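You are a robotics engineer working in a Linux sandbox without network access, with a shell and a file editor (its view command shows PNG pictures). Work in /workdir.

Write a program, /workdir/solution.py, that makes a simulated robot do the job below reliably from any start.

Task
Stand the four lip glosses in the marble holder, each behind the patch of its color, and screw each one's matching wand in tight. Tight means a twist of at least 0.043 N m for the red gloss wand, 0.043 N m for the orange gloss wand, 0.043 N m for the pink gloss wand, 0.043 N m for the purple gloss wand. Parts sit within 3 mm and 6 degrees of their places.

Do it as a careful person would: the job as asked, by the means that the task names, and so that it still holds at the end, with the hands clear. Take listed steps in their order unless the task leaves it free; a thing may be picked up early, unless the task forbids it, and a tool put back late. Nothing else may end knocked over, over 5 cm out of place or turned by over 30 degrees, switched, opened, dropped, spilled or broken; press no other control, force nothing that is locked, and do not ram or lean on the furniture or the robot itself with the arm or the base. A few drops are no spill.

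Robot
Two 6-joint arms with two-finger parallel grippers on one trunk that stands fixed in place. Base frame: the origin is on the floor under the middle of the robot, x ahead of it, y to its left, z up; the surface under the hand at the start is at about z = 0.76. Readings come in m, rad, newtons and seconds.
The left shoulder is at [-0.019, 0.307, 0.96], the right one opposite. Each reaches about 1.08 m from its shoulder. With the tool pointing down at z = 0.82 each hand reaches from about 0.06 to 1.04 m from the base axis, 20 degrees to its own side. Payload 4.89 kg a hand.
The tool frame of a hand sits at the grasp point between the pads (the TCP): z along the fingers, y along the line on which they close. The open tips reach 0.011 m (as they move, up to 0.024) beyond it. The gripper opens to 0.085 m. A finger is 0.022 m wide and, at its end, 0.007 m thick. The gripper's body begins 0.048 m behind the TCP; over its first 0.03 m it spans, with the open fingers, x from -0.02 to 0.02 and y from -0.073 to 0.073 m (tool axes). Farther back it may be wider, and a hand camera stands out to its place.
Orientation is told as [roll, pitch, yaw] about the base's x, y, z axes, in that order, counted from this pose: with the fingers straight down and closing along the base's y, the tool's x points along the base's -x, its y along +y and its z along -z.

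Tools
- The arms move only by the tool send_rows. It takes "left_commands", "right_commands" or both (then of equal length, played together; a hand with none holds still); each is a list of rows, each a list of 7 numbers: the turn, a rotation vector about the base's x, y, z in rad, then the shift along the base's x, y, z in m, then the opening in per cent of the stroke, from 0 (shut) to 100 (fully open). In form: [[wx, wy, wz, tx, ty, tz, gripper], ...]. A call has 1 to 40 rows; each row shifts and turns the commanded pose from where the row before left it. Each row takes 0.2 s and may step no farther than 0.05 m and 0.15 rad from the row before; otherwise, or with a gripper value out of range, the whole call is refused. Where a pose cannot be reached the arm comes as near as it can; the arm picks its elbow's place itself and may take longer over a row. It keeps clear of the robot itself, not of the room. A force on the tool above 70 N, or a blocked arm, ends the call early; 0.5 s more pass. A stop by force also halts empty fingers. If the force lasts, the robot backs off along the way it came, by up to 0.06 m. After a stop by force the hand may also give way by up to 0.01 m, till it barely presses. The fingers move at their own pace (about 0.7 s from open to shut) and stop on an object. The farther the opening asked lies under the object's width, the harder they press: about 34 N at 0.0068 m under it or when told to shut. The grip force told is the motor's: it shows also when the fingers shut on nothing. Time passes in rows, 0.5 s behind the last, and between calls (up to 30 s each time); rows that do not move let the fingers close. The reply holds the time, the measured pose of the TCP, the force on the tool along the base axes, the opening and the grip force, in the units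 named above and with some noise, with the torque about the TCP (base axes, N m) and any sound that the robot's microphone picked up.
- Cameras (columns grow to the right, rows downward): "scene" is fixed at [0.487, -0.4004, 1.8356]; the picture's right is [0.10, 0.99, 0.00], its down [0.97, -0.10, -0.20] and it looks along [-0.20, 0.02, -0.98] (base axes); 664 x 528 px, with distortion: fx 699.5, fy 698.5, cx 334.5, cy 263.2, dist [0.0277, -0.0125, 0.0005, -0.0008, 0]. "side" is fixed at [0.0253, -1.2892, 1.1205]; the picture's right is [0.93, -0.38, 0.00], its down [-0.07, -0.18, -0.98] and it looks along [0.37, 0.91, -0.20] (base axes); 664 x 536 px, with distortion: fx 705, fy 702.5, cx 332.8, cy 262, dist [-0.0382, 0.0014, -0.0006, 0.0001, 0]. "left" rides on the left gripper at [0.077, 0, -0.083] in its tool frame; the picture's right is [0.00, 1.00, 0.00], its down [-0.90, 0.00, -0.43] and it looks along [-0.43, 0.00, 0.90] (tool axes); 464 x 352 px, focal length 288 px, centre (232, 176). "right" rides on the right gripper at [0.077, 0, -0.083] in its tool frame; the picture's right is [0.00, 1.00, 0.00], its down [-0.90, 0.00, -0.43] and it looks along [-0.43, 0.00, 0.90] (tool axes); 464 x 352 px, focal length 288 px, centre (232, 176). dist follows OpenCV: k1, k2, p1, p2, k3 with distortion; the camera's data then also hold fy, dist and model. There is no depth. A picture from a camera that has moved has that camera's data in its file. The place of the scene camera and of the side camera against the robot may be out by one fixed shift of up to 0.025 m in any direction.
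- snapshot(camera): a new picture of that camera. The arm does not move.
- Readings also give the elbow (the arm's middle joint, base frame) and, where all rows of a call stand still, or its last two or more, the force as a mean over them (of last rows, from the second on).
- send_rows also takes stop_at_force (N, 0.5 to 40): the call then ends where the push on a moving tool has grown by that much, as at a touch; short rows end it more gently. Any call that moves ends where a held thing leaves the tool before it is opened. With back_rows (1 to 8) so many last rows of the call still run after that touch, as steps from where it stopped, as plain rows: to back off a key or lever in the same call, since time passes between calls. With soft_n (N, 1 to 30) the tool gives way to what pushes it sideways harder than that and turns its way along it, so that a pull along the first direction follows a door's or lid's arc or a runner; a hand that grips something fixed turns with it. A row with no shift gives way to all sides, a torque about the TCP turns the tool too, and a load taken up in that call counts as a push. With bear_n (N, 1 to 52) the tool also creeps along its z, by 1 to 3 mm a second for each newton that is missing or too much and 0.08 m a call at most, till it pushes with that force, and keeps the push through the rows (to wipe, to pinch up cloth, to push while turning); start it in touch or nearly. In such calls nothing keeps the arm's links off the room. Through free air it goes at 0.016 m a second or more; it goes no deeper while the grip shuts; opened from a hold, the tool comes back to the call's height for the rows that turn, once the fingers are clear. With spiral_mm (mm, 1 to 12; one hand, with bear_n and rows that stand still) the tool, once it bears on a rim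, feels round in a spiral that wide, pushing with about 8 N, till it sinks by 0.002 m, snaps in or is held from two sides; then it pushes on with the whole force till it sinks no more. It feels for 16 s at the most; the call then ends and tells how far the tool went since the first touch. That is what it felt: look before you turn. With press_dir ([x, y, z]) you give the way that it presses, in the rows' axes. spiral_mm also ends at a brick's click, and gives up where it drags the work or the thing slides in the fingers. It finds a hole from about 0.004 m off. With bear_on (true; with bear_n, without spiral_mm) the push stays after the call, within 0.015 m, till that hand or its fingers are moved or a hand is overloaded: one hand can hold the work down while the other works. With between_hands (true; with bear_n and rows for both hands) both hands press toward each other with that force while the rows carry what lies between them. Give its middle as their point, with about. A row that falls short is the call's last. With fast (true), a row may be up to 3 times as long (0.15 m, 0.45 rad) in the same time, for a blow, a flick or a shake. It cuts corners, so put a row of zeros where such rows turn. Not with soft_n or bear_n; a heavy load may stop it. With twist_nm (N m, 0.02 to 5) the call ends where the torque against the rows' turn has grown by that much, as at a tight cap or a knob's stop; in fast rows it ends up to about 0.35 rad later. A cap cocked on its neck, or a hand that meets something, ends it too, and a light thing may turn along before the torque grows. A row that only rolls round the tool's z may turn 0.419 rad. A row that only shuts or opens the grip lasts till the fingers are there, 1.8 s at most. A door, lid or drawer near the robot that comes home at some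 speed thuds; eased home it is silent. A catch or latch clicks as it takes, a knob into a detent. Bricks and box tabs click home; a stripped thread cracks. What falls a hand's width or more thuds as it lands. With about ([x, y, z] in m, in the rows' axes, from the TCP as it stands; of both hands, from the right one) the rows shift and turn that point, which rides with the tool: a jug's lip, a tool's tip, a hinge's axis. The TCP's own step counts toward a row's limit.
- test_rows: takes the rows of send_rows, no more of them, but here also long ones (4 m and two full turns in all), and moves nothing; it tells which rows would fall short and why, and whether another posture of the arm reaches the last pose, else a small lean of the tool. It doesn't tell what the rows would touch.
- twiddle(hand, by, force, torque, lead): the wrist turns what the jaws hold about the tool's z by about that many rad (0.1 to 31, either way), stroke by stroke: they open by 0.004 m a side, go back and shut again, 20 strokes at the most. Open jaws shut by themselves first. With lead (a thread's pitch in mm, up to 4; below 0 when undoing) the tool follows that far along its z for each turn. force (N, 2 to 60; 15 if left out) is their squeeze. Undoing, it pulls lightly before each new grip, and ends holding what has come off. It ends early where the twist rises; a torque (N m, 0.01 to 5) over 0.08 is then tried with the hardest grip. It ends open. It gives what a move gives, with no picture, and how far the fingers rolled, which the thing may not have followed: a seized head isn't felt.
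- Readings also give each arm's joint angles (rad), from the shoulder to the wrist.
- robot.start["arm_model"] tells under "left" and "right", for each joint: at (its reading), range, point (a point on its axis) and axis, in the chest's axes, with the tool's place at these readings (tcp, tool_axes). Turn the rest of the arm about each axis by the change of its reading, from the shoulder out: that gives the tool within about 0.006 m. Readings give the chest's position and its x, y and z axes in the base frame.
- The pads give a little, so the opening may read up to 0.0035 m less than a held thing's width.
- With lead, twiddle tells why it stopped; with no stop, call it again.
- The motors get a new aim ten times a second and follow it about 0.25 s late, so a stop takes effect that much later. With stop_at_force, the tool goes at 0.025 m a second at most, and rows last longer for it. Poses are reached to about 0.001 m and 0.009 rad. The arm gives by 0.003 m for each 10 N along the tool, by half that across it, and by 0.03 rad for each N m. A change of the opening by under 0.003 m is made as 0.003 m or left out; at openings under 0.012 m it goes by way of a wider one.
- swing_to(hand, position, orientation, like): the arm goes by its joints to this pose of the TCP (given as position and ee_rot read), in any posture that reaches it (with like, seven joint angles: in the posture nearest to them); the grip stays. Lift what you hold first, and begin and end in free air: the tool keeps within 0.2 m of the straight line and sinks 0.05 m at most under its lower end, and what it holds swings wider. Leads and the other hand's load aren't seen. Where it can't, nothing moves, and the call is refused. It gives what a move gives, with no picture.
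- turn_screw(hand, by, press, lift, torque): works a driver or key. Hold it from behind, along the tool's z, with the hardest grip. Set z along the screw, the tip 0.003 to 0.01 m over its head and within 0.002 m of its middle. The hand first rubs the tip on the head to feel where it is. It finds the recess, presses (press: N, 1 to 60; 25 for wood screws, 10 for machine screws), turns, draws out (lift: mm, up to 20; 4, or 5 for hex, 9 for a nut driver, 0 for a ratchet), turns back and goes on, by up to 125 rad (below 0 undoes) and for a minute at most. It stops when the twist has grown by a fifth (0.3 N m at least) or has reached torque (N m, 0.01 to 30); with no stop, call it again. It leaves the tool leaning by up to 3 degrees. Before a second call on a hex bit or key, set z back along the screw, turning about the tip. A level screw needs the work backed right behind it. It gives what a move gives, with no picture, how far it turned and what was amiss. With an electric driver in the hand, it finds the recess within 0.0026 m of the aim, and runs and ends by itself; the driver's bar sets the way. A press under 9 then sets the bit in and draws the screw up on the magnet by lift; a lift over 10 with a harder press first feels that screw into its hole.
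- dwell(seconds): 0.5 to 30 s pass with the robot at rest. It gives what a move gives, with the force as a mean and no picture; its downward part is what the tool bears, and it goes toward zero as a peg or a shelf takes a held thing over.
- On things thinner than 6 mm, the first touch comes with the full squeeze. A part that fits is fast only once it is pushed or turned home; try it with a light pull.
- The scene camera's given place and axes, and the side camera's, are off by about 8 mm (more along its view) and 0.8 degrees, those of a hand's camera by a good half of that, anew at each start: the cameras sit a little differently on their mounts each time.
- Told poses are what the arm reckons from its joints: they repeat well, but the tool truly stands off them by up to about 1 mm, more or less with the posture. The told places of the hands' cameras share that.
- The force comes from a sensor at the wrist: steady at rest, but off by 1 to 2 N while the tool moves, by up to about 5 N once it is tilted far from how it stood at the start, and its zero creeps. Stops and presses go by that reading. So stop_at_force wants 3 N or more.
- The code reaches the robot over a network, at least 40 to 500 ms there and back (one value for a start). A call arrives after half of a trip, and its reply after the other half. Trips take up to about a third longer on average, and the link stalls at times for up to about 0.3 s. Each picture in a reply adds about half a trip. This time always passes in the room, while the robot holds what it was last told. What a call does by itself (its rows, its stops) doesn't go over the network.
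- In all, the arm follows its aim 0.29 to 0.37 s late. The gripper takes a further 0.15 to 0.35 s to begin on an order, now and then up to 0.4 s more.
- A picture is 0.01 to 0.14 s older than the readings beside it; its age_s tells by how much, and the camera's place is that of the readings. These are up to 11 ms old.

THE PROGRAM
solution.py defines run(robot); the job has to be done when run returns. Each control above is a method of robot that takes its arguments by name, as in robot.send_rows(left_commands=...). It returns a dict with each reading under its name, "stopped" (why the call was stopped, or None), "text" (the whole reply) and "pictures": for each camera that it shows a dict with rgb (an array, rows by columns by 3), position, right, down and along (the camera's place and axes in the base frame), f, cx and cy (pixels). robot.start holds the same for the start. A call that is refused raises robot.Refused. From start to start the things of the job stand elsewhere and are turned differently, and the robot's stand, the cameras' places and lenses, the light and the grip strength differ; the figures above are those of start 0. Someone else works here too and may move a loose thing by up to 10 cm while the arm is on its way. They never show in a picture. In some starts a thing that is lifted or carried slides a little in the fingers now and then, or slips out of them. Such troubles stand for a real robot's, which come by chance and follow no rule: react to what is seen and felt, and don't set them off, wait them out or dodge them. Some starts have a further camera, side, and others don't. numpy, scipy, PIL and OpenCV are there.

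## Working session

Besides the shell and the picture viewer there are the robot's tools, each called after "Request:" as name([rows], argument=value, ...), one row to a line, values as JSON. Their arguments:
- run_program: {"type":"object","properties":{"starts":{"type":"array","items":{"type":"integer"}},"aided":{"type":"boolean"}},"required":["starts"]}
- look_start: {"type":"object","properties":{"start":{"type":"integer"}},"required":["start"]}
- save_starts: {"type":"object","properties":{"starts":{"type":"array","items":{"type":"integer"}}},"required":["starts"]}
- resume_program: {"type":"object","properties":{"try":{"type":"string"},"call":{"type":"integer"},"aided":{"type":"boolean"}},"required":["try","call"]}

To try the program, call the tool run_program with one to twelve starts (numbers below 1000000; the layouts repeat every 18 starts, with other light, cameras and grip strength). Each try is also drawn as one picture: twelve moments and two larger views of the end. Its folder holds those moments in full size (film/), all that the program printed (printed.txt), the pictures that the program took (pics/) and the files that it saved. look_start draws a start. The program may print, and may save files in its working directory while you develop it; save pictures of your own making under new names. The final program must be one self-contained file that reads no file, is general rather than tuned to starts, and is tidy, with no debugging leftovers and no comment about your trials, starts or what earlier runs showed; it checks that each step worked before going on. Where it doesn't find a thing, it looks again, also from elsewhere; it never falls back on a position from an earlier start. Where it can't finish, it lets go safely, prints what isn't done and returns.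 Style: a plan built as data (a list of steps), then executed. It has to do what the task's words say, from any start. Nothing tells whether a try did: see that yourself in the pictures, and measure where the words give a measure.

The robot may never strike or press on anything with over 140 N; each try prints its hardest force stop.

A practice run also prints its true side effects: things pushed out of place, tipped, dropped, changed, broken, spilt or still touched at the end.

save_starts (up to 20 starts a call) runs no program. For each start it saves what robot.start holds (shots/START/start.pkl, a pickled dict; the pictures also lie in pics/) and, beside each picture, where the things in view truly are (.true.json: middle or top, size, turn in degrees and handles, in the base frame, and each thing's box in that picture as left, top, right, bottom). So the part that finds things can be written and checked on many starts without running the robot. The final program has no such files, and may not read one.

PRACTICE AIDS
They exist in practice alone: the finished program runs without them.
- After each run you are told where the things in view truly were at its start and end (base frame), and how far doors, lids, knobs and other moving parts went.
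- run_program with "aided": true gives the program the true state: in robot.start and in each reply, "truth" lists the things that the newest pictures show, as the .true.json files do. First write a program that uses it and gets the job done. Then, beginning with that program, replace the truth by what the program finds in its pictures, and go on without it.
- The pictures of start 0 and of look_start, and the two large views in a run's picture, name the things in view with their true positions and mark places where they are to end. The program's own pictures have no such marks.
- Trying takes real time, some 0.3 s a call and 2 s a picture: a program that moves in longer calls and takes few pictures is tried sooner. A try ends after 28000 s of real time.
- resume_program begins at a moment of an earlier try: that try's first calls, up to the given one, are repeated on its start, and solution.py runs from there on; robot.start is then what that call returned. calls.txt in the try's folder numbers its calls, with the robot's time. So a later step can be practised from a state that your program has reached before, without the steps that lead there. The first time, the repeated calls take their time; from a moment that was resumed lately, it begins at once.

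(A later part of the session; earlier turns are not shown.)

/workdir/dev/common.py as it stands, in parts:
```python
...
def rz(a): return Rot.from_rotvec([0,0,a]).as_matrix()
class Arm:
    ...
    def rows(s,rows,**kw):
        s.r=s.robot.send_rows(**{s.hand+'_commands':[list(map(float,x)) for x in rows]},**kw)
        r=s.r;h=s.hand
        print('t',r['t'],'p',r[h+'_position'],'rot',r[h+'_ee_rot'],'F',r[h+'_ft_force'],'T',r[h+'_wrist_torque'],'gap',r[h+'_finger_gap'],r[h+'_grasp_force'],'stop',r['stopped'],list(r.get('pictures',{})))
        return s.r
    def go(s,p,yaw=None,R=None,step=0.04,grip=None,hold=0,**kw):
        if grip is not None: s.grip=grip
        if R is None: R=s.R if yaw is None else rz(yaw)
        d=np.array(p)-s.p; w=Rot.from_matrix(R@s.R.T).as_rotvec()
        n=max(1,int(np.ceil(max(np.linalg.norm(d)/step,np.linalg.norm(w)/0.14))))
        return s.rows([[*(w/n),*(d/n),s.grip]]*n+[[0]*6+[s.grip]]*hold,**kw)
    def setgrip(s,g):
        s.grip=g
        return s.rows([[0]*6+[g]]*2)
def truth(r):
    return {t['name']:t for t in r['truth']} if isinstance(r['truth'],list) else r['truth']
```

Request:
run_program(starts=[7], aided=true)

```text
start 7: the program ran to its end; ended at 42 s after 32 calls; force stops 0; side effects: none; picture: runs/003_start7/film.png
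truly, at the start (base frame, m): red lip gloss middle [0.491, -0.335, 0.794], turned -104.0 degrees; orange lip gloss middle [0.409, -0.253, 0.794], turned 152.0 degrees; pink lip gloss middle [0.513, -0.273, 0.794], turned 73.0 degrees; purple lip gloss middle [0.332, -0.451, 0.794], turned -107.0 degrees; red gloss wand middle [0.458, -0.728, 0.808], turned -96.0 degrees; orange gloss wand middle [0.374, -0.72, 0.808], turned -96.0 degrees; pink gloss wand middle [0.499, -0.732, 0.808], turned -96.0 degrees; purple gloss wand middle [0.416, -0.724, 0.808], turned -96.0 degrees; marble holder middle [0.49, -0.49, 0.778], turned -90.0 degrees; face cloth middle [0.742, -0.052, 0.763], its own corners [[0.599, 0.075, 0.764], [0.613, -0.184, 0.763], [0.876, -0.173, 0.763], [0.861, 0.086, 0.765]], 100% lying open; wand block middle [0.437, -0.726, 0.786], turned -96.0 degrees; brush washing bowl middle [0.75, -0.29, 0.786], turned -90.0 degrees
truly, at the end (base frame, m): red lip gloss middle [0.491, -0.335, 0.794], turned -104.0 degrees; orange lip gloss middle [0.409, -0.253, 0.794], turned 152.0 degrees; pink lip gloss middle [0.513, -0.273, 0.794], turned 73.0 degrees; purple lip gloss middle [0.332, -0.451, 0.794], turned -107.0 degrees; red gloss wand middle [0.458, -0.728, 0.808], turned -96.0 degrees; orange gloss wand middle [0.374, -0.72, 0.808], turned -96.0 degrees; pink gloss wand middle [0.499, -0.732, 0.808], turned -96.0 degrees; purple gloss wand middle [0.416, -0.724, 0.808], turned -96.0 degrees; wand block middle [0.437, -0.726, 0.786], turned -96.0 degrees; marble holder middle [0.49, -0.49, 0.778], turned -90.0 degrees; face cloth middle [0.742, -0.052, 0.763], its own corners [[0.599, 0.075, 0.764], [0.613, -0.184, 0.763], [0.876, -0.173, 0.763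], [0.861, 0.086, 0.765]], 100% lying open; bangle middle [0.71, -0.53, 0.765], turned -90.0 degrees; paper tissue middle [0.717, -0.917, 0.762], its own corners [[0.658, -0.852, 0.762], [0.631, -0.941, 0.76], [0.774, -0.986, 0.76], [0.802, -0.89, 0.76]], 99% lying open; swatch card middle [0.615, -1.01, 0.76], turned -84.0 degrees; makeup mirror middle [0.828, -0.816, 0.929], turned -90.0 degrees; brush washing bowl middle [0.75, -0.29, 0.786], turned -90.0 degrees
truly, parts that move: silver hair clip arm turns from 0 (shut) to 24 (open) degrees: -0 at the start, -0 to -0 on the way, -0 at the end; gold hair clip arm turns from 0 (shut) to 24 (open) degrees: -0 at the start, -0 to -0 on the way, -0 at the end; mirror head turns from 0 (shut) to 180 (open) degrees: 0 at the start, 0 to 0 on the way, 0 at the end
.0, 0.0001, 0.0], [-0.0001, 1.0, 0.0], [0.0, 0.0, 1.0]]
dict_keys(['stopped', 'text', 't', 'left_position', 'left_ee_rot', 'left_ft_force', 'left_wrist_torque', 'left_finger_gap', 'left_grasp_force', 'left_joint angles', 'left_elbow', 'right_position', 'right_ee_rot', 'right_ft_force', 'right_wrist_torque', 'right_finger_gap', 'right_grasp_force', 'right_joint angles', 'right_elbow', "right joints allow a turn about the tool's z of", 'chest position', 'chest axes', 'truth', 'pictures'])
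taken
dict_keys(['stopped', 'text', 'taken', 'truth', 'pictures'])
t 4.1 p [0.5199, -0.4899, 0.8702] rot [0.0, 0.002, 0.0] F [-0.4, -0.4, 0.5] T [0.05, -0.06, 0.0] gap 0.0852 0.1 stop None []
t 6.0 p [0.5507, -0.4449, 0.8505] rot [0.0, 0.0, 0.0] F [-0.6, -0.5, -0.1] T [0.08, -0.09, -0.01] gap 0.0852 0.0 stop None []
t 9.9 p [0.5096, -0.4909, 0.8995] rot [0.0, -0.002, 1.574] F [0.3, 0.2, -1.0] T [-0.02, 0.04, 0.0] gap 0.0852 0.1 stop None []
t 13.8 p [0.5099, -0.4896, 0.8996] rot [0.0, -0.002, -0.004] F [-0.1, 0.1, -0.2] T [-0.02, -0.01, -0.01] gap 0.0852 0.0 stop None []
t 17.3 p [0.5099, -0.4897, 0.8997] rot [0.005, 0.0, -1.571] F [-0.4, -0.1, 0.2] T [0.0, -0.07, 0.0] gap 0.0852 0.0 stop None []
t 21.1 p [0.4905, -0.3349, 0.92] rot [-0.007, 0.004, 0.002] F [-0.4, -0.6, -0.7] T [0.09, -0.06, 0.0] gap 0.0852 0.0 stop None []
t 23.1 p [0.4909, -0.3346, 0.8744] rot [0.003, -0.002, 0.002] F [-0.7, -0.4, 0.3] T [0.06, -0.11, 0.0] gap 0.0852 0.1 stop None []
t 25.0 p [0.5129, -0.2735, 0.9201] rot [0.0, -0.002, 0.002] F [-0.7, 0.2, -0.3] T [-0.03, -0.11, -0.01] gap 0.0852 0.1 stop None []
t 26.9 p [0.5133, -0.2726, 0.875] rot [0.002, 0.002, -0.009] F [-0.7, -0.4, 0.4] T [0.06, -0.11, 0.0] gap 0.0852 0.1 stop None []
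t 28.9 p [0.4085, -0.2536, 0.9199] rot [0.002, -0.002, 0.0] F [-0.2, -0.2, -0.5] T [0.03, -0.02, 0.0] gap 0.0852 0.1 stop None []
t 30.8 p [0.4093, -0.2535, 0.8751] rot [0.002, 0.002, 0.0] F [-0.6, 0.4, 0.3] T [-0.05, -0.1, 0.01] gap 0.0852 0.0 stop None []
t 33.5 p [0.3317, -0.4498, 0.9196] rot [-0.002, 0.002, 0.0] F [-0.2, -0.1, -0.8] T [0.01, -0.04, 0.0] gap 0.0852 0.1 stop None []
t 35.5 p [0.332, -0.4516, 0.8754] rot [-0.004, 0.005, 0.0] F [-0.6, -0.5, 0.2] T [0.07, -0.08, -0.01] gap 0.0852 0.1 stop None []
t 38.6 p [0.459, -0.7277, 0.9203] rot [-0.002, -0.002, 0.0] F [-0.5, 0.4, -0.5] T [-0.07, -0.08, -0.01] gap 0.0852 0.1 stop None []
t 40.6 p [0.4576, -0.7269, 0.8751] rot [0.005, -0.007, 0.0] F [-0.7, -0.1, 0.1] T [0.02, -0.11, 0.0] gap 0.0852 0.1 stop None []
```

```bash
cd /workdir && ls runs/003_start7 runs/003_start7/pics runs/003_start7/film; head -c 6000 runs/003_start7/printed.txt | cut -c1-600; cat runs/003_start7/calls.txt | head; python3 -c "
import cv2,numpy as np,glob
fs=sorted(glob.glob('runs/003_start7/pics/*right.png'))[1:]
ims=[cv2.imread(f) for f in fs]
while len(ims)%4: ims.append(ims[0]*0)
cv2.imwrite('dev/z.png',np.vstack([np.hstack(ims[i:i+4]) for i in range(0,len(ims),4)]))
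"
```

```text
runs/003_start7:
calls.txt
film
film.png
pics
printed.txt
solution.py

runs/003_start7/film:
00_0s.png
01_6s.png
02_6s.png
03_14s.png
04_21s.png
05_21s.png
06_27s.png
07_27s.png
08_34s.png
09_39s.png
10_39s.png
11_42s.png

runs/003_start7/pics:
000_left.json
000_left.png
000_right.json
000_right.png
000_scene.json
000_scene.png
000_side.json
000_side.png
002_right.json
002_right.png
004_right.json
004_right.png
007_right.json
007_right.png
009_right.json
009_right.png
013_right.json
013_right.png
016_right.json
016_right.png
018_right.json
018_right.png
020_right.json
020_right.png
023_right.json
023_right.png
025_right.json
025_right.png
027_right.json
027_right.png
030_right.json
030_right.png
032_right.json
032_right.png
035_right.json
035_right.png
037_right.json
037_right.png
038_side.json
038_side.png
[{'name': 'red lip gloss', 'centre': [0.491, -0.335, 0.794], 'size': [0.018, 0.018, 0.069], 'yaw': -104.0, 'tilt': 0, 'foot_top_z': [0.76, 0.829]}, {'name': 'orange lip gloss', 'centre': [0.409, -0.253, 0.794], 'size': [0.018, 0.018, 0.069], 'yaw': 152.0, 'tilt': 0, 'foot_top_z': [0.76, 0.829]}, {'name': 'pink lip gloss', 'centre': [0.513, -0.273, 0.794], 'size': [0.018, 0.018, 0.069], 'yaw': 73.0, 'tilt': 0, 'foot_top_z': [0.76, 0.829]}, {'name': 'purple lip gloss', 'centre': [0.332, -0.451, 0.794], 'size': [0.018, 0.018, 0.069], 'yaw': -107.0, 'tilt': 0, 'foot_top_z': [0.76, 0.829]}, {'name'
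['Refused', 'start']
t 2.2 p [0.5201, -0.4894, 0.9497] rot [-0.002, 0.0, 0.0] F [-1.0, -0.3, 0.4] T [0.03, -0.14, 0.02] gap 0.0852 0.1 stop None []
t: 2.2
left_position: [0.5605, -0.0063, 1.0412]
left_ee_rot: [0.002, 0.0, 0.0]
left_ft_force: [0.3, 0.2, 0.1]
left_wrist_torque: [-0.03, 0.04, 0.0]
left_finger_gap: 0.0852
left_grasp_force: 0.1
left_joint angles: [0.501, 0.382, 0.0, 1.372, 1.752, 1.573, 0.499]
left_elbow: [0.1959, 0.3381, 1.3541]
right_position: [0.5201, -0.4894, 0.9497]
right_ee_rot: [-0.002, 0.0, 0.0]
right_ft_force: [-1.0, -0.3, 0.4]
right_wrist_torque: [0.03, -0.14, 0.02]
right_finger_gap: 0.0852
right_grasp_force: 0.1
right_joint angles: [-0.442, 0.01, 0.0, 2.075, 2.086, 1.573, -0.442]
right_elbow: [0.067, -0.416, 1.3849]
right joints allow a turn about the tool's z of: [3.491, -2.618]
chest position: [0.0001, 0.0, 0.9601]
chest axes: [[1.0, 0.0001, 0.0], [-0.0001, 1.0, 0.0], [0.0, 0.0, 1.0]]
dict_keys(['stopped', 'text', 't', 'left_position', 'left_ee_rot', 'left_ft_force', 'left_wrist_torque', 'left_finger_gap', 'left_grasp_force', 'left_joint angles', 'left_elbow', 'right_position', 'right_ee_rot', 'right_ft_force', 'right_wrist_torque', 'right_finger_gap', 'right_grasp_force', 'right_joint angles', 'right_elbow', "right joints allow a turn about the tool's z of", 'chest position', 'chest axes', 'truth', 'pictures'])
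taken
dict_keys(['stopped', 'text', 'taken', 'truth', 'pictures'])
t 4.1 p [0.5199, -0.4899, 0.8702] rot [0.0, 0.002, 0.0] F [-0.4, -0.4, 0.5] T [0.05, -0.06, 0.0] gap 0.0852 0.1 stop None []
t 6.0 p [0.5507, -0.4449, 0.8505] rot [0.0, 0.0, 0.0] F [-0.6, -0.5, -0.1] T [0.08, -0.09, -0.01] gap 0.0852 0.0 stop None []
t 9.9 p [0.5096, -0.4909, 0.8995] rot [0.0, -0.002, 1.574] F [0.3, 0.2, -1.0] T [-0.02, 0.04, 0.0] gap 0.0852 0.1 stop None []
t 13.8 p [0.5099, -0.4896, 0.8996] rot [0.0, -0.002, -0.004] F [-0.1, 0.1, -0.2] T [-0.02, -0.01, -0.01] gap 0.0852 0.0 stop None []
t 17.3 p [0.5099, -0.4897, 0.8997] rot [0.005, 0.0, -1.571] F [-0.4, -0.1, 0.2] T [0.0, -0.07, 0.0] gap 0.0852 0.0 stop None []
t 21.1 p [0.4905, -0.3349, 0.92] rot [-0.007, 0.004, 0.002] F [-0.4, -0.6, -0.7] T [0.09, -0.06, 0.0] gap 0.0852 0.0 stop None []
t 23.1 p [0.4909, -0.3346, 0.8744] rot [0.003, -0.002, 0.002] F [-0.7, -0.4, 0.3] T [0.06, -0.11, 0.0] gap 0.0852 0.1 stop None []
t 25.0 p [0.5129, -0.2735, 0.9201] rot [0.0, -0.002, 0.002] F [-0.7, 0.2, -0.3] T [-0.03, -0.11, -0.01] gap 0.0852 0.1 stop None []
t 26.9 p [0.5133, -0.2726, 0.875] rot [0.002, 0.002, -0.009] F [-0.7, -0.4, 0.4] T [0.06, -0.11, 0.0] gap 0.0852 0.1 stop None []
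t 28.9 p [0.4085, -0.2536, 0.9199] rot [0.002, -0.002, 0.0] F [-0.2, -0.2, -0.5] T [0.03, -0.02, 0.0] gap 0.0852 0.1 stop None []
t 30.8 p [0.4093, -0.2535, 0.8751] rot [0.002, 0.002, 0.0] F [-0.6, 0.4, 0.3] T [-0.05, -0.1, 0.01] gap 0.0852 0.0 stop None []
t 33.5 p [0.3317, -0.4498, 0.9196] rot [-0.002, 0.002, 0.0] F [-0.2, -0.1, -0.8] T [0.01, -0.04, 0.0] gap 0.0852 0.1 stop None []
t 35.5 p [0.332, -0.4516, 0.8754] rot [-0.004, 0.005, 0.0] F [-0.6, -0.5, 0.2] T [0.07, -0.08, -0.01] gap 0.0852 0.1 stop None []
t 38.6 p [0.459, -0.7277, 0.9203] rot [-0.002, -0.002, 0.0] F [-0.5, 0.4, -0.5] T [-0.07, -0.08, -0.01] gap 0.0852 0.1 stop None []
t 40.6 p [0.4576, -0.7269, 0.8751] rot [0.005, -0.007, 0.0] F [-0.7, -0.1, 0.1] T [0.02, -0.11, 0.0] gap 0.0852 0.1 stop None []
1 2.2 s send_rows
2 2.5 s snapshot
3 4.1 s send_rows
4 4.5 s snapshot
5 6.0 s send_rows
6 6.3 s snapshot
7 9.9 s send_rows
8 10.3 s snapshot
9 13.8 s send_rows
10 17.3 s send_rows
```

View /workdir/dev/z.png

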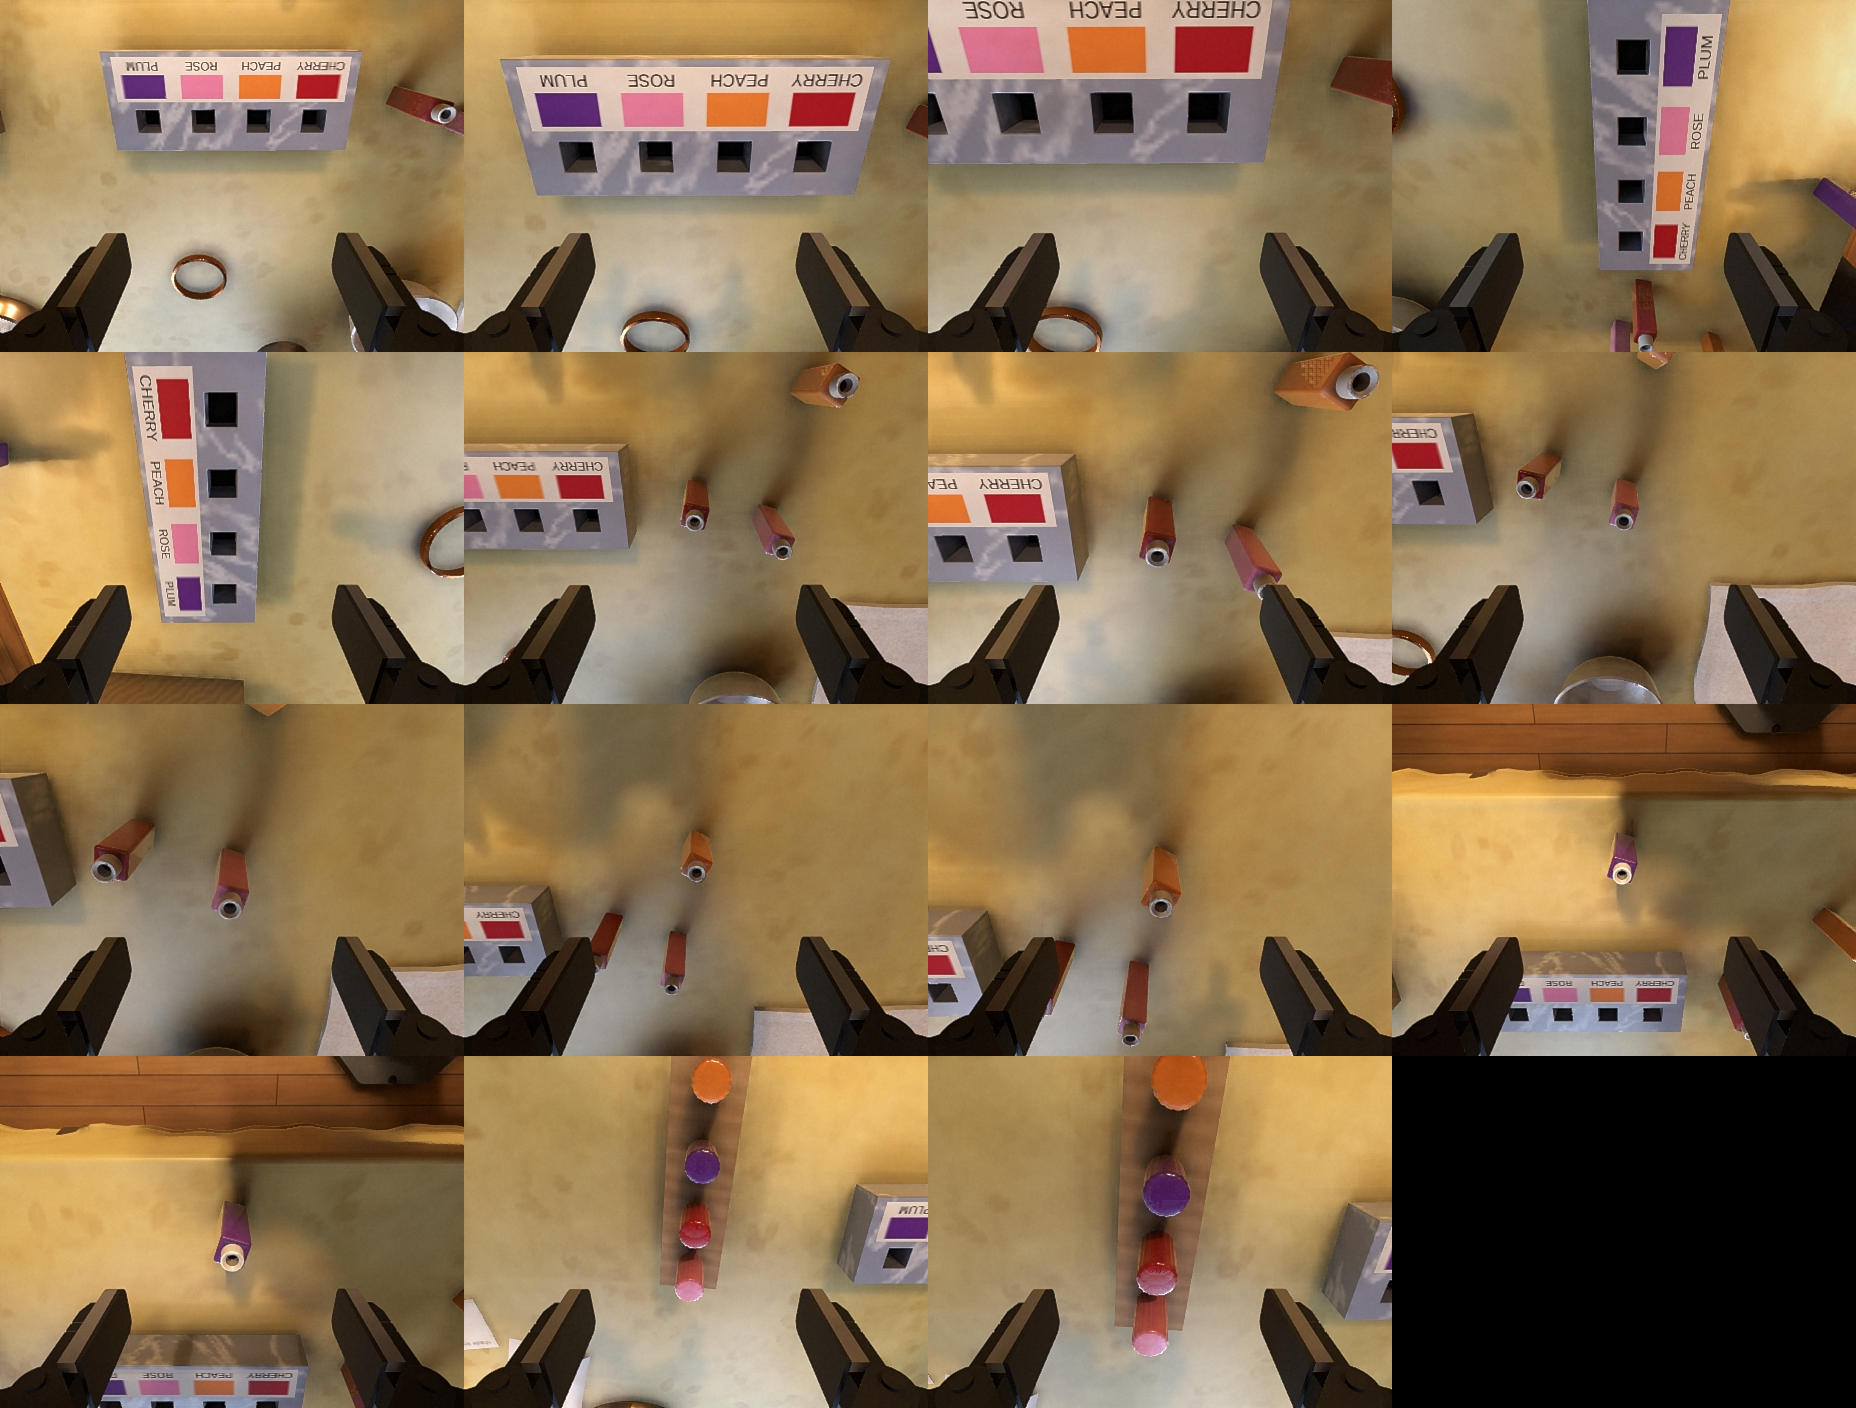

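```bash
cd /workdir && cat > dev/io_.py <<'EOF'
import json,cv2,numpy as np,glob,pickle
def load(f):
    d=json.load(open(f.replace('.png','.json')))
    p={k:(np.array(v) if isinstance(v,list) else v) for k,v in d.items()}
    p['rgb']=cv2.imread(f)[:,:,::-1].copy()
    return p
def proj(p,X):
    d=np.asarray(X)-p['position']
    z=d@p['along']
    return np.stack([p['cx']+p['f']*(d@p['right'])/z,p['cy']+p['f']*(d@p['down'])/z],-1)
def mosaic(ims,n,fn):
    h=max(i.shape[0] for i in ims);w=max(i.shape[1] for i in ims)
    ims=[cv2.copyMakeBorder(i,0,h-i.shape[0],0,w-i.shape[1],cv2.BORDER_CONSTANT) for i in ims]
    while len(ims)%n: ims.append(ims[0]*0)
    cv2.imwrite(fn,np.vstack([np.hstack(ims[i:i+n]) for i in range(0,len(ims),n)]))
EOF
cat > dev/t1.py <<'EOF'
import sys; sys.path.insert(0,'dev')
from io_ import *
ims=[]
for n in ['004','009','013']:
    p=load(f'runs/003_start7/pics/{n}_right.png')
    print({k:v for k,v in p.items() if k!='rgb'})
    s=8
    yy,xx=np.meshgrid(-0.49+(np.arange(220*s)/s-110)/1000,0.49+(np.arange(100*s)/s-50)/1000)
    uv=proj(p,np.stack([xx,yy,xx*0+0.796],-1)).astype(np.float32)
    im=cv2.remap(p['rgb'],uv[...,0],uv[...,1],cv2.INTER_CUBIC)[:,:,::-1].copy()
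    ims.append(im)
mosaic(ims[:2],1,'dev/z.png')
EOF
python3 dev/t1.py
```

```text
{'position': array([ 0.4422, -0.4885,  0.9545]), 'right': array([ 0.    ,  1.    , -0.0018]), 'down': array([9.030e-01, 8.000e-04, 4.297e-01]), 'along': array([ 0.4297, -0.0016, -0.903 ]), 'f': 287.8, 'cx': 232.0, 'cy': 176.0, 'age_s': 0.113}
{'position': array([ 0.5091, -0.5667,  0.9837]), 'right': array([-1.    , -0.0016,  0.0014]), 'down': array([-8.000e-04,  9.022e-01,  4.312e-01]), 'along': array([-0.002 ,  0.4312, -0.9022]), 'f': 287.8, 'cx': 232.0, 'cy': 176.0, 'age_s': 0.118}
{'position': array([ 0.5084, -0.4117,  0.9839]), 'right': array([ 1.0e+00, -3.0e-04,  3.6e-03]), 'down': array([-0.0018, -0.9027,  0.4303]), 'along': array([ 0.0031, -0.4303, -0.9027]), 'f': 287.8, 'cx': 232.0, 'cy': 176.0, 'age_s': 0.097}
```

View /workdir/dev/z.png

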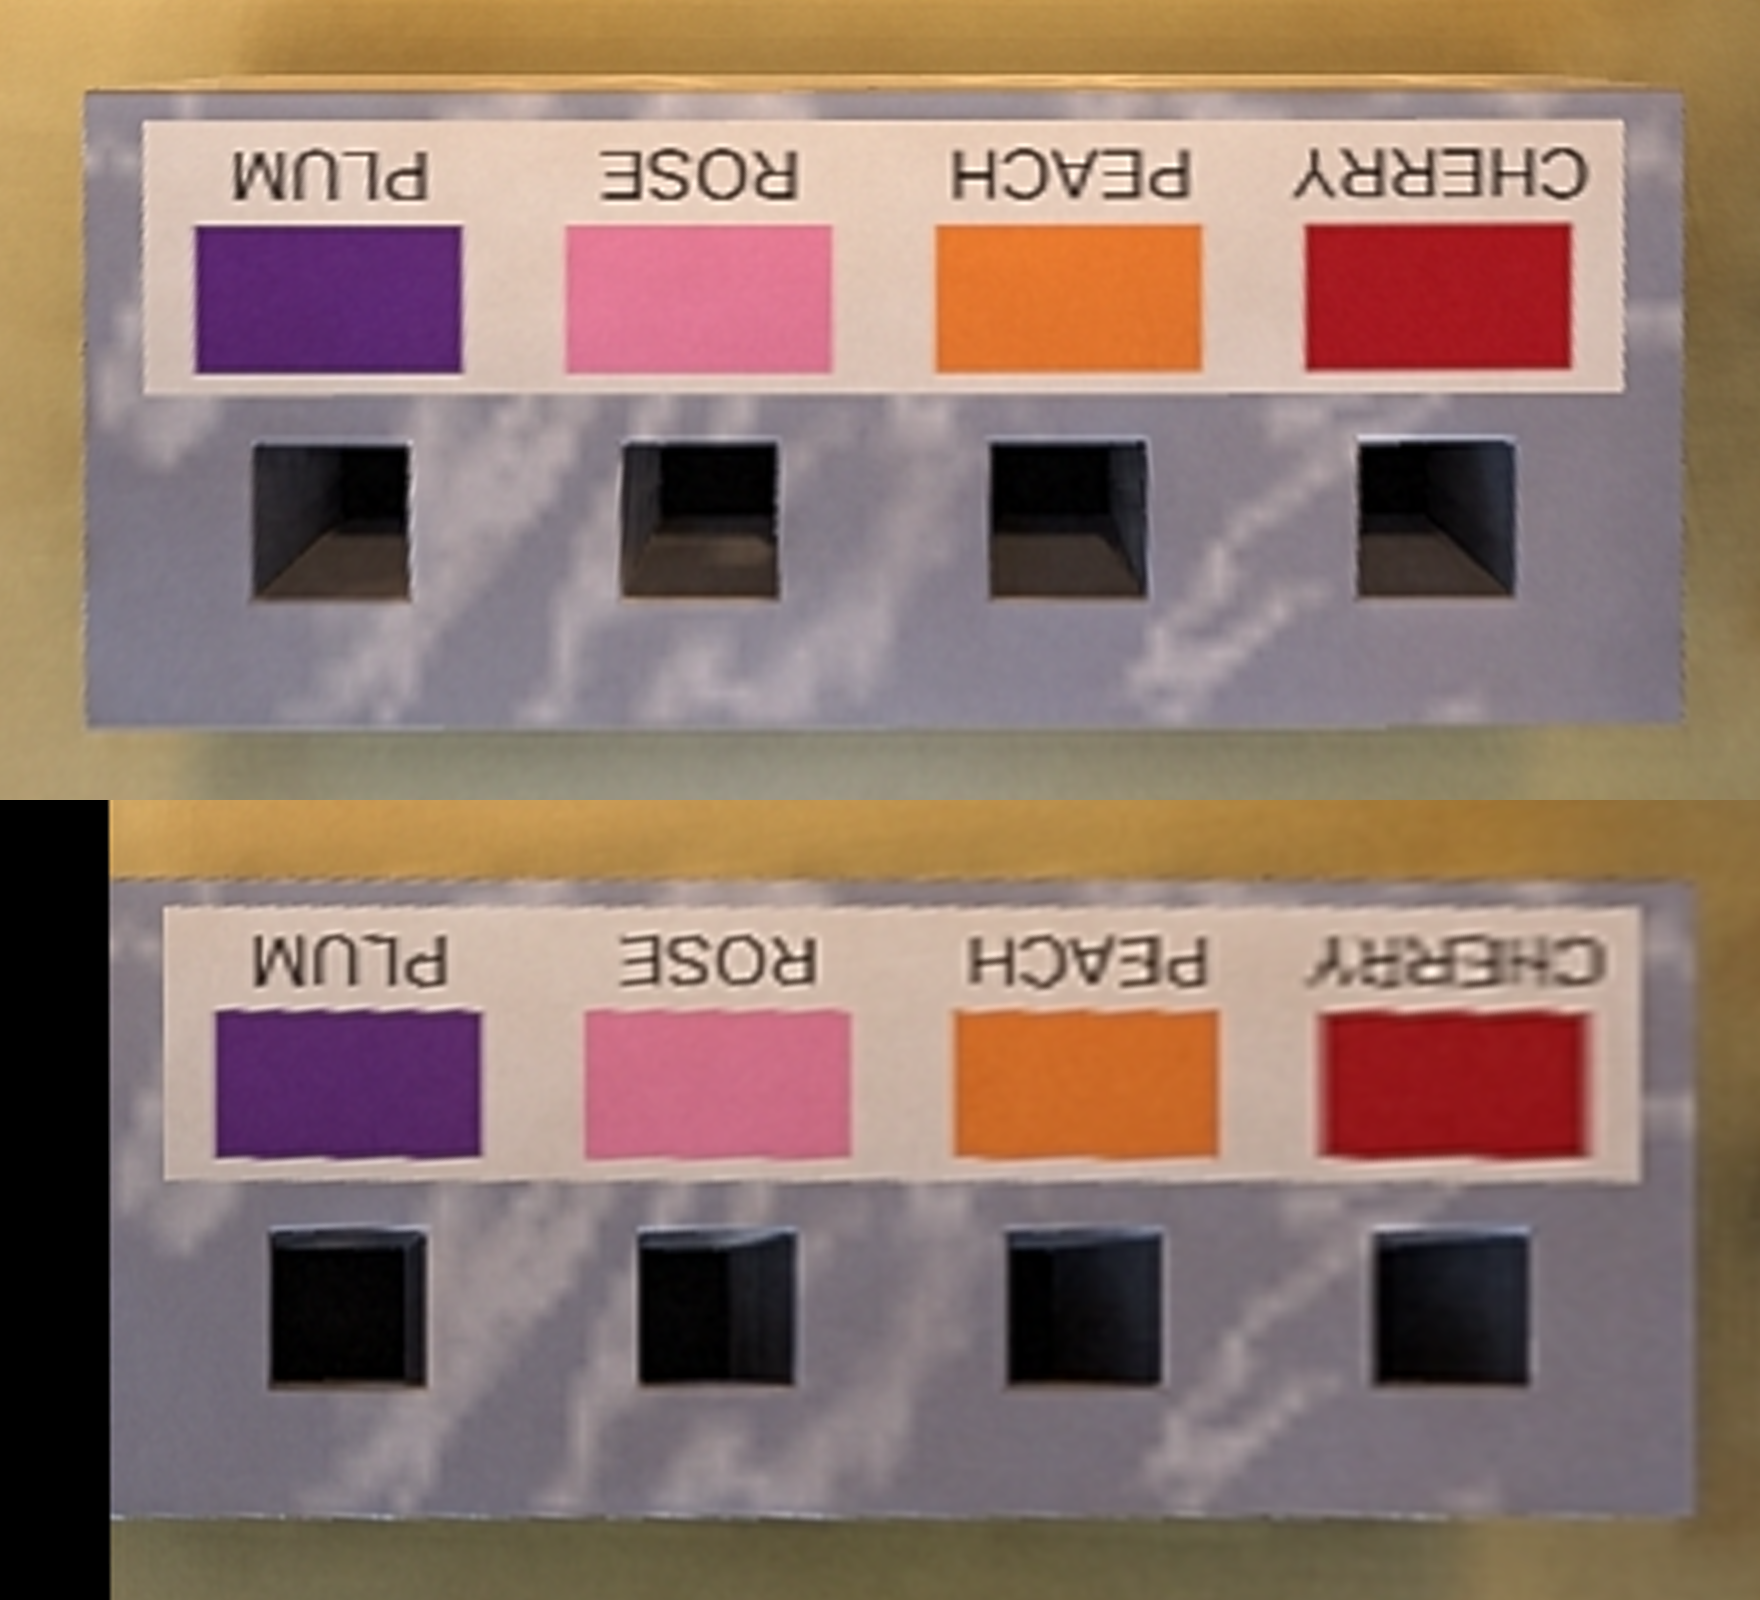

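```bash
cd /workdir && cat dev/common.py > solution.py; cat >> solution.py <<'EOF'
def run(robot):
    T=truth(robot.start)
    a=Arm(robot,'right')
    H=np.array(T['marble holder']['centre']); hy=np.radians(T['marble holder']['yaw'])+np.pi/2
    def snap(*c):
        for x in c or ['right']: robot.snapshot(camera=x)
    for i,col in [(0,'red')]:
        t=T[col+' lip gloss']; c=np.array(t['centre']); y=(np.radians(t['yaw'])+np.pi/4)%(np.pi/2)-np.pi/4
        pk=H+rz(hy)@np.array([0.014,0.069-0.046*i,0])
        a.go([c[0],c[1],0.90],y,grip=45)
        a.go([c[0],c[1],0.822],y); snap()
        a.setgrip(10); a.rows([[0]*6+[10]]*3); snap('right','side')
        a.go([c[0],c[1],0.90],y); snap()
        a.go([pk[0],pk[1],0.90],hy); snap()
        a.go([pk[0],pk[1],0.862],hy,hold=2); snap('right','side')
        print('insert')
        r=a.go([pk[0],pk[1],0.815],hy,step=0.004,stop_at_force=5); print(r['text']); snap('right','side')
        print(truth(robot.snapshot(camera='right'))[col+' lip gloss'])
        a.setgrip(45)
        a.go([pk[0],pk[1],0.90],hy); snap('right','side')
        print(truth(robot.snapshot(camera='right'))[col+' lip gloss'])
        t=T[col+' gloss wand']; c=np.array(t['centre']); y=np.radians(t['yaw'])+np.pi/2
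        a.go([c[0],c[1],0.90],y,grip=45)
        a.go([c[0],c[1],0.841],y); snap()
        a.setgrip(12); a.rows([[0]*6+[12]]*3); snap('right','side')
        a.go([c[0],c[1],0.93],y,step=0.02); snap('right','side')
        a.go([pk[0],pk[1],0.93],hy); snap()
        a.go([pk[0],pk[1],0.910],hy,hold=2); snap('right','side')
        print('insert wand')
        r=a.go([pk[0],pk[1],0.845],hy,step=0.004,stop_at_force=4); print(r['text']); snap('right','side')
        print(truth(robot.snapshot(camera='right'))[col+' gloss wand'])
EOF
```

```text
(no output)
```

Request:
run_program(starts=[7], aided=true)

```text
start 7: the program ran to its end; ended at 48 s after 42 calls; force stops 0; side effects: wand cherry is still touched; picture: runs/004_start7/film.png
truly, at the start (base frame, m): red lip gloss middle [0.491, -0.335, 0.794], turned -104.0 degrees; orange lip gloss middle [0.409, -0.253, 0.794], turned 152.0 degrees; pink lip gloss middle [0.513, -0.273, 0.794], turned 73.0 degrees; purple lip gloss middle [0.332, -0.451, 0.794], turned -107.0 degrees; red gloss wand middle [0.458, -0.728, 0.808], turned -96.0 degrees; orange gloss wand middle [0.374, -0.72, 0.808], turned -96.0 degrees; pink gloss wand middle [0.499, -0.732, 0.808], turned -96.0 degrees; purple gloss wand middle [0.416, -0.724, 0.808], turned -96.0 degrees; marble holder middle [0.49, -0.49, 0.778], turned -90.0 degrees; face cloth middle [0.742, -0.052, 0.763], its own corners [[0.599, 0.075, 0.764], [0.613, -0.184, 0.763], [0.876, -0.173, 0.763], [0.861, 0.086, 0.765]], 100% lying open; wand block middle [0.437, -0.726, 0.786], turned -96.0 degrees; brush washing bowl middle [0.75, -0.29, 0.786], turned -90.0 degrees
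truly, at the end (base frame, m): red lip gloss middle [0.503, -0.421, 0.805], turned -90.0 degrees; orange lip gloss middle [0.409, -0.253, 0.794], turned 152.0 degrees; pink lip gloss middle [0.513, -0.273, 0.794], turned 73.0 degrees; purple lip gloss middle [0.332, -0.451, 0.794], turned -107.0 degrees; red gloss wand middle [0.503, -0.421, 0.831], turned -90.0 degrees; orange gloss wand middle [0.374, -0.72, 0.808], turned -96.0 degrees; pink gloss wand middle [0.499, -0.732, 0.808], turned -96.0 degrees; purple gloss wand middle [0.416, -0.724, 0.808], turned -96.0 degrees; marble holder middle [0.49, -0.49, 0.778], turned -90.0 degrees; bangle middle [0.71, -0.53, 0.765], turned -90.0 degrees; brush washing bowl middle [0.75, -0.29, 0.786], turned -90.0 degrees; wand block middle [0.437, -0.726, 0.786], turned -96.0 degrees; face cloth middle [0.742, -0.052, 0.763], its own corners [[0.599, 0.075, 0.764], [0.613, -0.184, 0.763], [0.876, -0.173, 0.763], [0.861, 0.086, 0.765]], 100% lying open; silver hair clip arm middle [0.859, -0.415, 0.84], turned to -0.0 degrees (shut 0.0, open 24.0); gold hair clip arm middle [0.88, -0.415, 0.84], turned to -0.0 degrees (shut 0.0, open 24.0); hair clip middle [0.88, -0.415, 0.838], turned -88.0 degrees
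truly, parts that move: silver hair clip arm turns from 0 (shut) to 24 (open) degrees: -0 at the start, -0 to -0 on the way, -0 at the end; gold hair clip arm turns from 0 (shut) to 24 (open) degrees: -0 at the start, -0 to -0 on the way, -0 at the end; mirror head turns from 0 (shut) to 180 (open) degrees: 0 at the start, 0 to 0 on the way, 0 at the end
 0.2, -0.9] T [-0.02, -0.06, -0.02] gap 0.0379 0.0 stop None []
{'name': 'red lip gloss', 'centre': [0.503, -0.421, 0.805], 'size': [0.018, 0.018, 0.069], 'yaw': -90.0, 'tilt': 0, 'foot_top_z': [0.77, 0.839]}
t 27.5 p [0.4578, -0.7276, 0.9004] rot [0.004, 0.004, -0.105] F [0.1, -0.1, -0.1] T [0.0, 0.01, 0.0] gap 0.0379 0.1 stop None []
t 29.0 p [0.4585, -0.728, 0.8405] rot [-0.007, 0.004, -0.105] F [-0.5, -0.2, 0.5] T [0.03, -0.08, -0.01] gap 0.0379 0.1 stop None []
t 31.4 p [0.4585, -0.7279, 0.8407] rot [-0.007, 0.002, -0.105] F [-0.6, 0.2, 0.4] T [-0.03, -0.1, 0.0] gap 0.0196 28.0 stop None []
t 33.0 p [0.4585, -0.7279, 0.8407] rot [-0.007, 0.002, -0.105] F [-0.6, -0.2, 0.3] T [0.02, -0.1, 0.01] gap 0.0196 27.9 stop None []
t 36.1 p [0.4574, -0.728, 0.93] rot [0.002, -0.002, -0.104] F [-0.6, 0.0, -0.6] T [0.0, -0.1, -0.01] gap 0.0196 27.9 stop None []
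t 39.8 p [0.5043, -0.4204, 0.9305] rot [0.0, 0.002, 0.0] F [-0.8, -0.9, -0.5] T [0.12, -0.13, 0.0] gap 0.0196 27.6 stop None []
t 41.9 p [0.5039, -0.4211, 0.9094] rot [0.0, 0.002, 0.0] F [-0.6, -0.3, 0.4] T [0.06, -0.09, 0.01] gap 0.0196 27.6 stop None []
insert wand
t 46.6 p [0.5044, -0.4214, 0.8642] rot [0.0, 0.002, 0.0] F [-0.2, 0.0, 0.2] T [0.0, -0.12, 0.01] gap 0.0196 27.5 stop stopped in row 14 (right hand): the force on the tool changed by as much as was asked; the commanded pose now lies on the row's line, as far along as the tool got []
t: 46.6
left_position: [0.5605, -0.0065, 1.0411]
left_ee_rot: [0.002, 0.0, -0.002]
left_ft_force: [0.1, 0.3, 0.5]
left_wrist_torque: [-0.03, 0.02, -0.01]
left_finger_gap: 0.0852
left_grasp_force: 0.1
left_joint angles: [0.501, 0.382, 0.0, 1.372, 1.752, 1.573, 0.499]
left_elbow: [0.1959, 0.3381, 1.3541]
right_position: [0.5044, -0.4214, 0.8642]
right_ee_rot: [0.0, 0.002, 0.0]
right_ft_force: [-0.2, 0.0, 0.2]
right_wrist_torque: [0.0, -0.12, 0.01]
right_finger_gap: 0.0196
right_grasp_force: 27.5
right_joint angles: [-0.309, 0.108, 0.0, 2.244, 2.351, 1.571, -0.309]
right_elbow: [0.1063, -0.427, 1.3832]
right joints allow a turn about the tool's z of: [3.316, -2.618]
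chest position: [0.0001, 0.0, 0.9601]
chest axes: [[1.0, 0.0, 0.0], [0.0, 1.0, 0.0], [0.0, 0.0, 1.0]]
stopped in row 14 (right hand): the force on the tool changed by as much as was asked; the commanded pose now lies on the row's line, as far along as the tool got
{'name': 'red gloss wand', 'centre': [0.503, -0.421, 0.831], 'size': [0.02, 0.02, 0.076], 'yaw': -90.0, 'tilt': 0, 'foot_top_z': [0.793, 0.869]}
```

```bash
cd /workdir && grep -E "^t [0-9]|^\{|^ins" runs/004_start7/printed.txt | cut -c1-220 | head -16; cat runs/004_start7/calls.txt | tail -5; python3 -c "
import sys; sys.path.insert(0,'dev')
from io_ import *
fs=sorted(glob.glob('runs/004_start7/pics/*right.png'))[1:]
print(fs)
mosaic([cv2.imread(f) for f in fs],4,'dev/z.png')
fs=sorted(glob.glob('runs/004_start7/pics/*side.png'))[1:]
mosaic([cv2.imread(f) for f in fs],3,'dev/z2.png')
"
```

```text
t 2.6 p [0.4905, -0.3342, 0.8998] rot [0.0, 0.0, -0.244] F [0.0, -0.4, -0.2] T [0.06, 0.0, -0.01] gap 0.0379 0.1 stop None []
t 4.0 p [0.4915, -0.3355, 0.8225] rot [0.0, -0.002, -0.244] F [-1.3, 0.0, 1.0] T [0.0, -0.2, 0.0] gap 0.0379 0.1 stop None []
t 6.5 p [0.4913, -0.3355, 0.8222] rot [0.002, -0.002, -0.244] F [-0.4, 0.1, 0.8] T [0.01, -0.06, 0.01] gap 0.018 28.2 stop None []
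t 8.1 p [0.4913, -0.3355, 0.8222] rot [0.002, -0.002, -0.244] F [-0.5, -0.4, 1.3] T [0.06, -0.08, 0.0] gap 0.018 27.8 stop None []
t 10.5 p [0.4905, -0.3348, 0.9004] rot [-0.004, 0.002, -0.244] F [-0.4, -0.7, -0.9] T [0.1, -0.07, 0.0] gap 0.018 28.0 stop None []
t 12.6 p [0.5049, -0.4212, 0.9003] rot [0.002, 0.0, 0.0] F [-1.2, 0.2, -0.9] T [-0.04, -0.19, 0.01] gap 0.018 27.9 stop None []
t 14.8 p [0.5039, -0.4208, 0.8618] rot [0.0, -0.002, 0.0] F [-1.0, 0.0, 0.2] T [0.0, -0.14, 0.0] gap 0.018 28.3 stop None []
insert
t 18.6 p [0.504, -0.4206, 0.8321] rot [-0.001, -0.002, 0.0] F [-0.8, -0.4, 1.1] T [0.09, -0.14, 0.0] gap 0.018 27.6 stop stopped in row 10 (right hand): the force on the tool changed by as much as was asked; the commande
{'name': 'red lip gloss', 'centre': [0.503, -0.421, 0.805], 'size': [0.018, 0.018, 0.069], 'yaw': -90.0, 'tilt': 0, 'foot_top_z': [0.77, 0.839]}
t 22.1 p [0.504, -0.4206, 0.8322] rot [0.0, -0.002, 0.0] F [-0.8, -1.0, 0.0] T [0.14, -0.12, 0.0] gap 0.0379 0.1 stop None []
t 23.5 p [0.5035, -0.4213, 0.9001] rot [0.0, -0.002, 0.0] F [-0.4, 0.2, -0.9] T [-0.02, -0.06, -0.02] gap 0.0379 0.0 stop None []
{'name': 'red lip gloss', 'centre': [0.503, -0.421, 0.805], 'size': [0.018, 0.018, 0.069], 'yaw': -90.0, 'tilt': 0, 'foot_top_z': [0.77, 0.839]}
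t 27.5 p [0.4578, -0.7276, 0.9004] rot [0.004, 0.004, -0.105] F [0.1, -0.1, -0.1] T [0.0, 0.01, 0.0] gap 0.0379 0.1 stop None []
t 29.0 p [0.4585, -0.728, 0.8405] rot [-0.007, 0.004, -0.105] F [-0.5, -0.2, 0.5] T [0.03, -0.08, -0.01] gap 0.0379 0.1 stop None []
t 31.4 p [0.4585, -0.7279, 0.8407] rot [-0.007, 0.002, -0.105] F [-0.6, 0.2, 0.4] T [-0.03, -0.1, 0.0] gap 0.0196 28.0 stop None []
38 42.7 s snapshot
39 46.6 s send_rows
40 46.9 s snapshot
41 47.4 s snapshot
42 47.9 s snapshot
['runs/004_start7/pics/003_right.png', 'runs/004_start7/pics/007_right.png', 'runs/004_start7/pics/010_right.png', 'runs/004_start7/pics/013_right.png', 'runs/004_start7/pics/015_right.png', 'runs/004_start7/pics/019_right.png', 'runs/004_start7/pics/021_right.png', 'runs/004_start7/pics/024_right.png', 'runs/004_start7/pics/027_right.png', 'runs/004_start7/pics/031_right.png', 'runs/004_start7/pics/034_right.png', 'runs/004_start7/pics/038_right.png', 'runs/004_start7/pics/041_right.png', 'runs/004_start7/pics/044_right.png', 'runs/004_start7/pics/047_right.png', 'runs/004_start7/pics/050_right.png']
```

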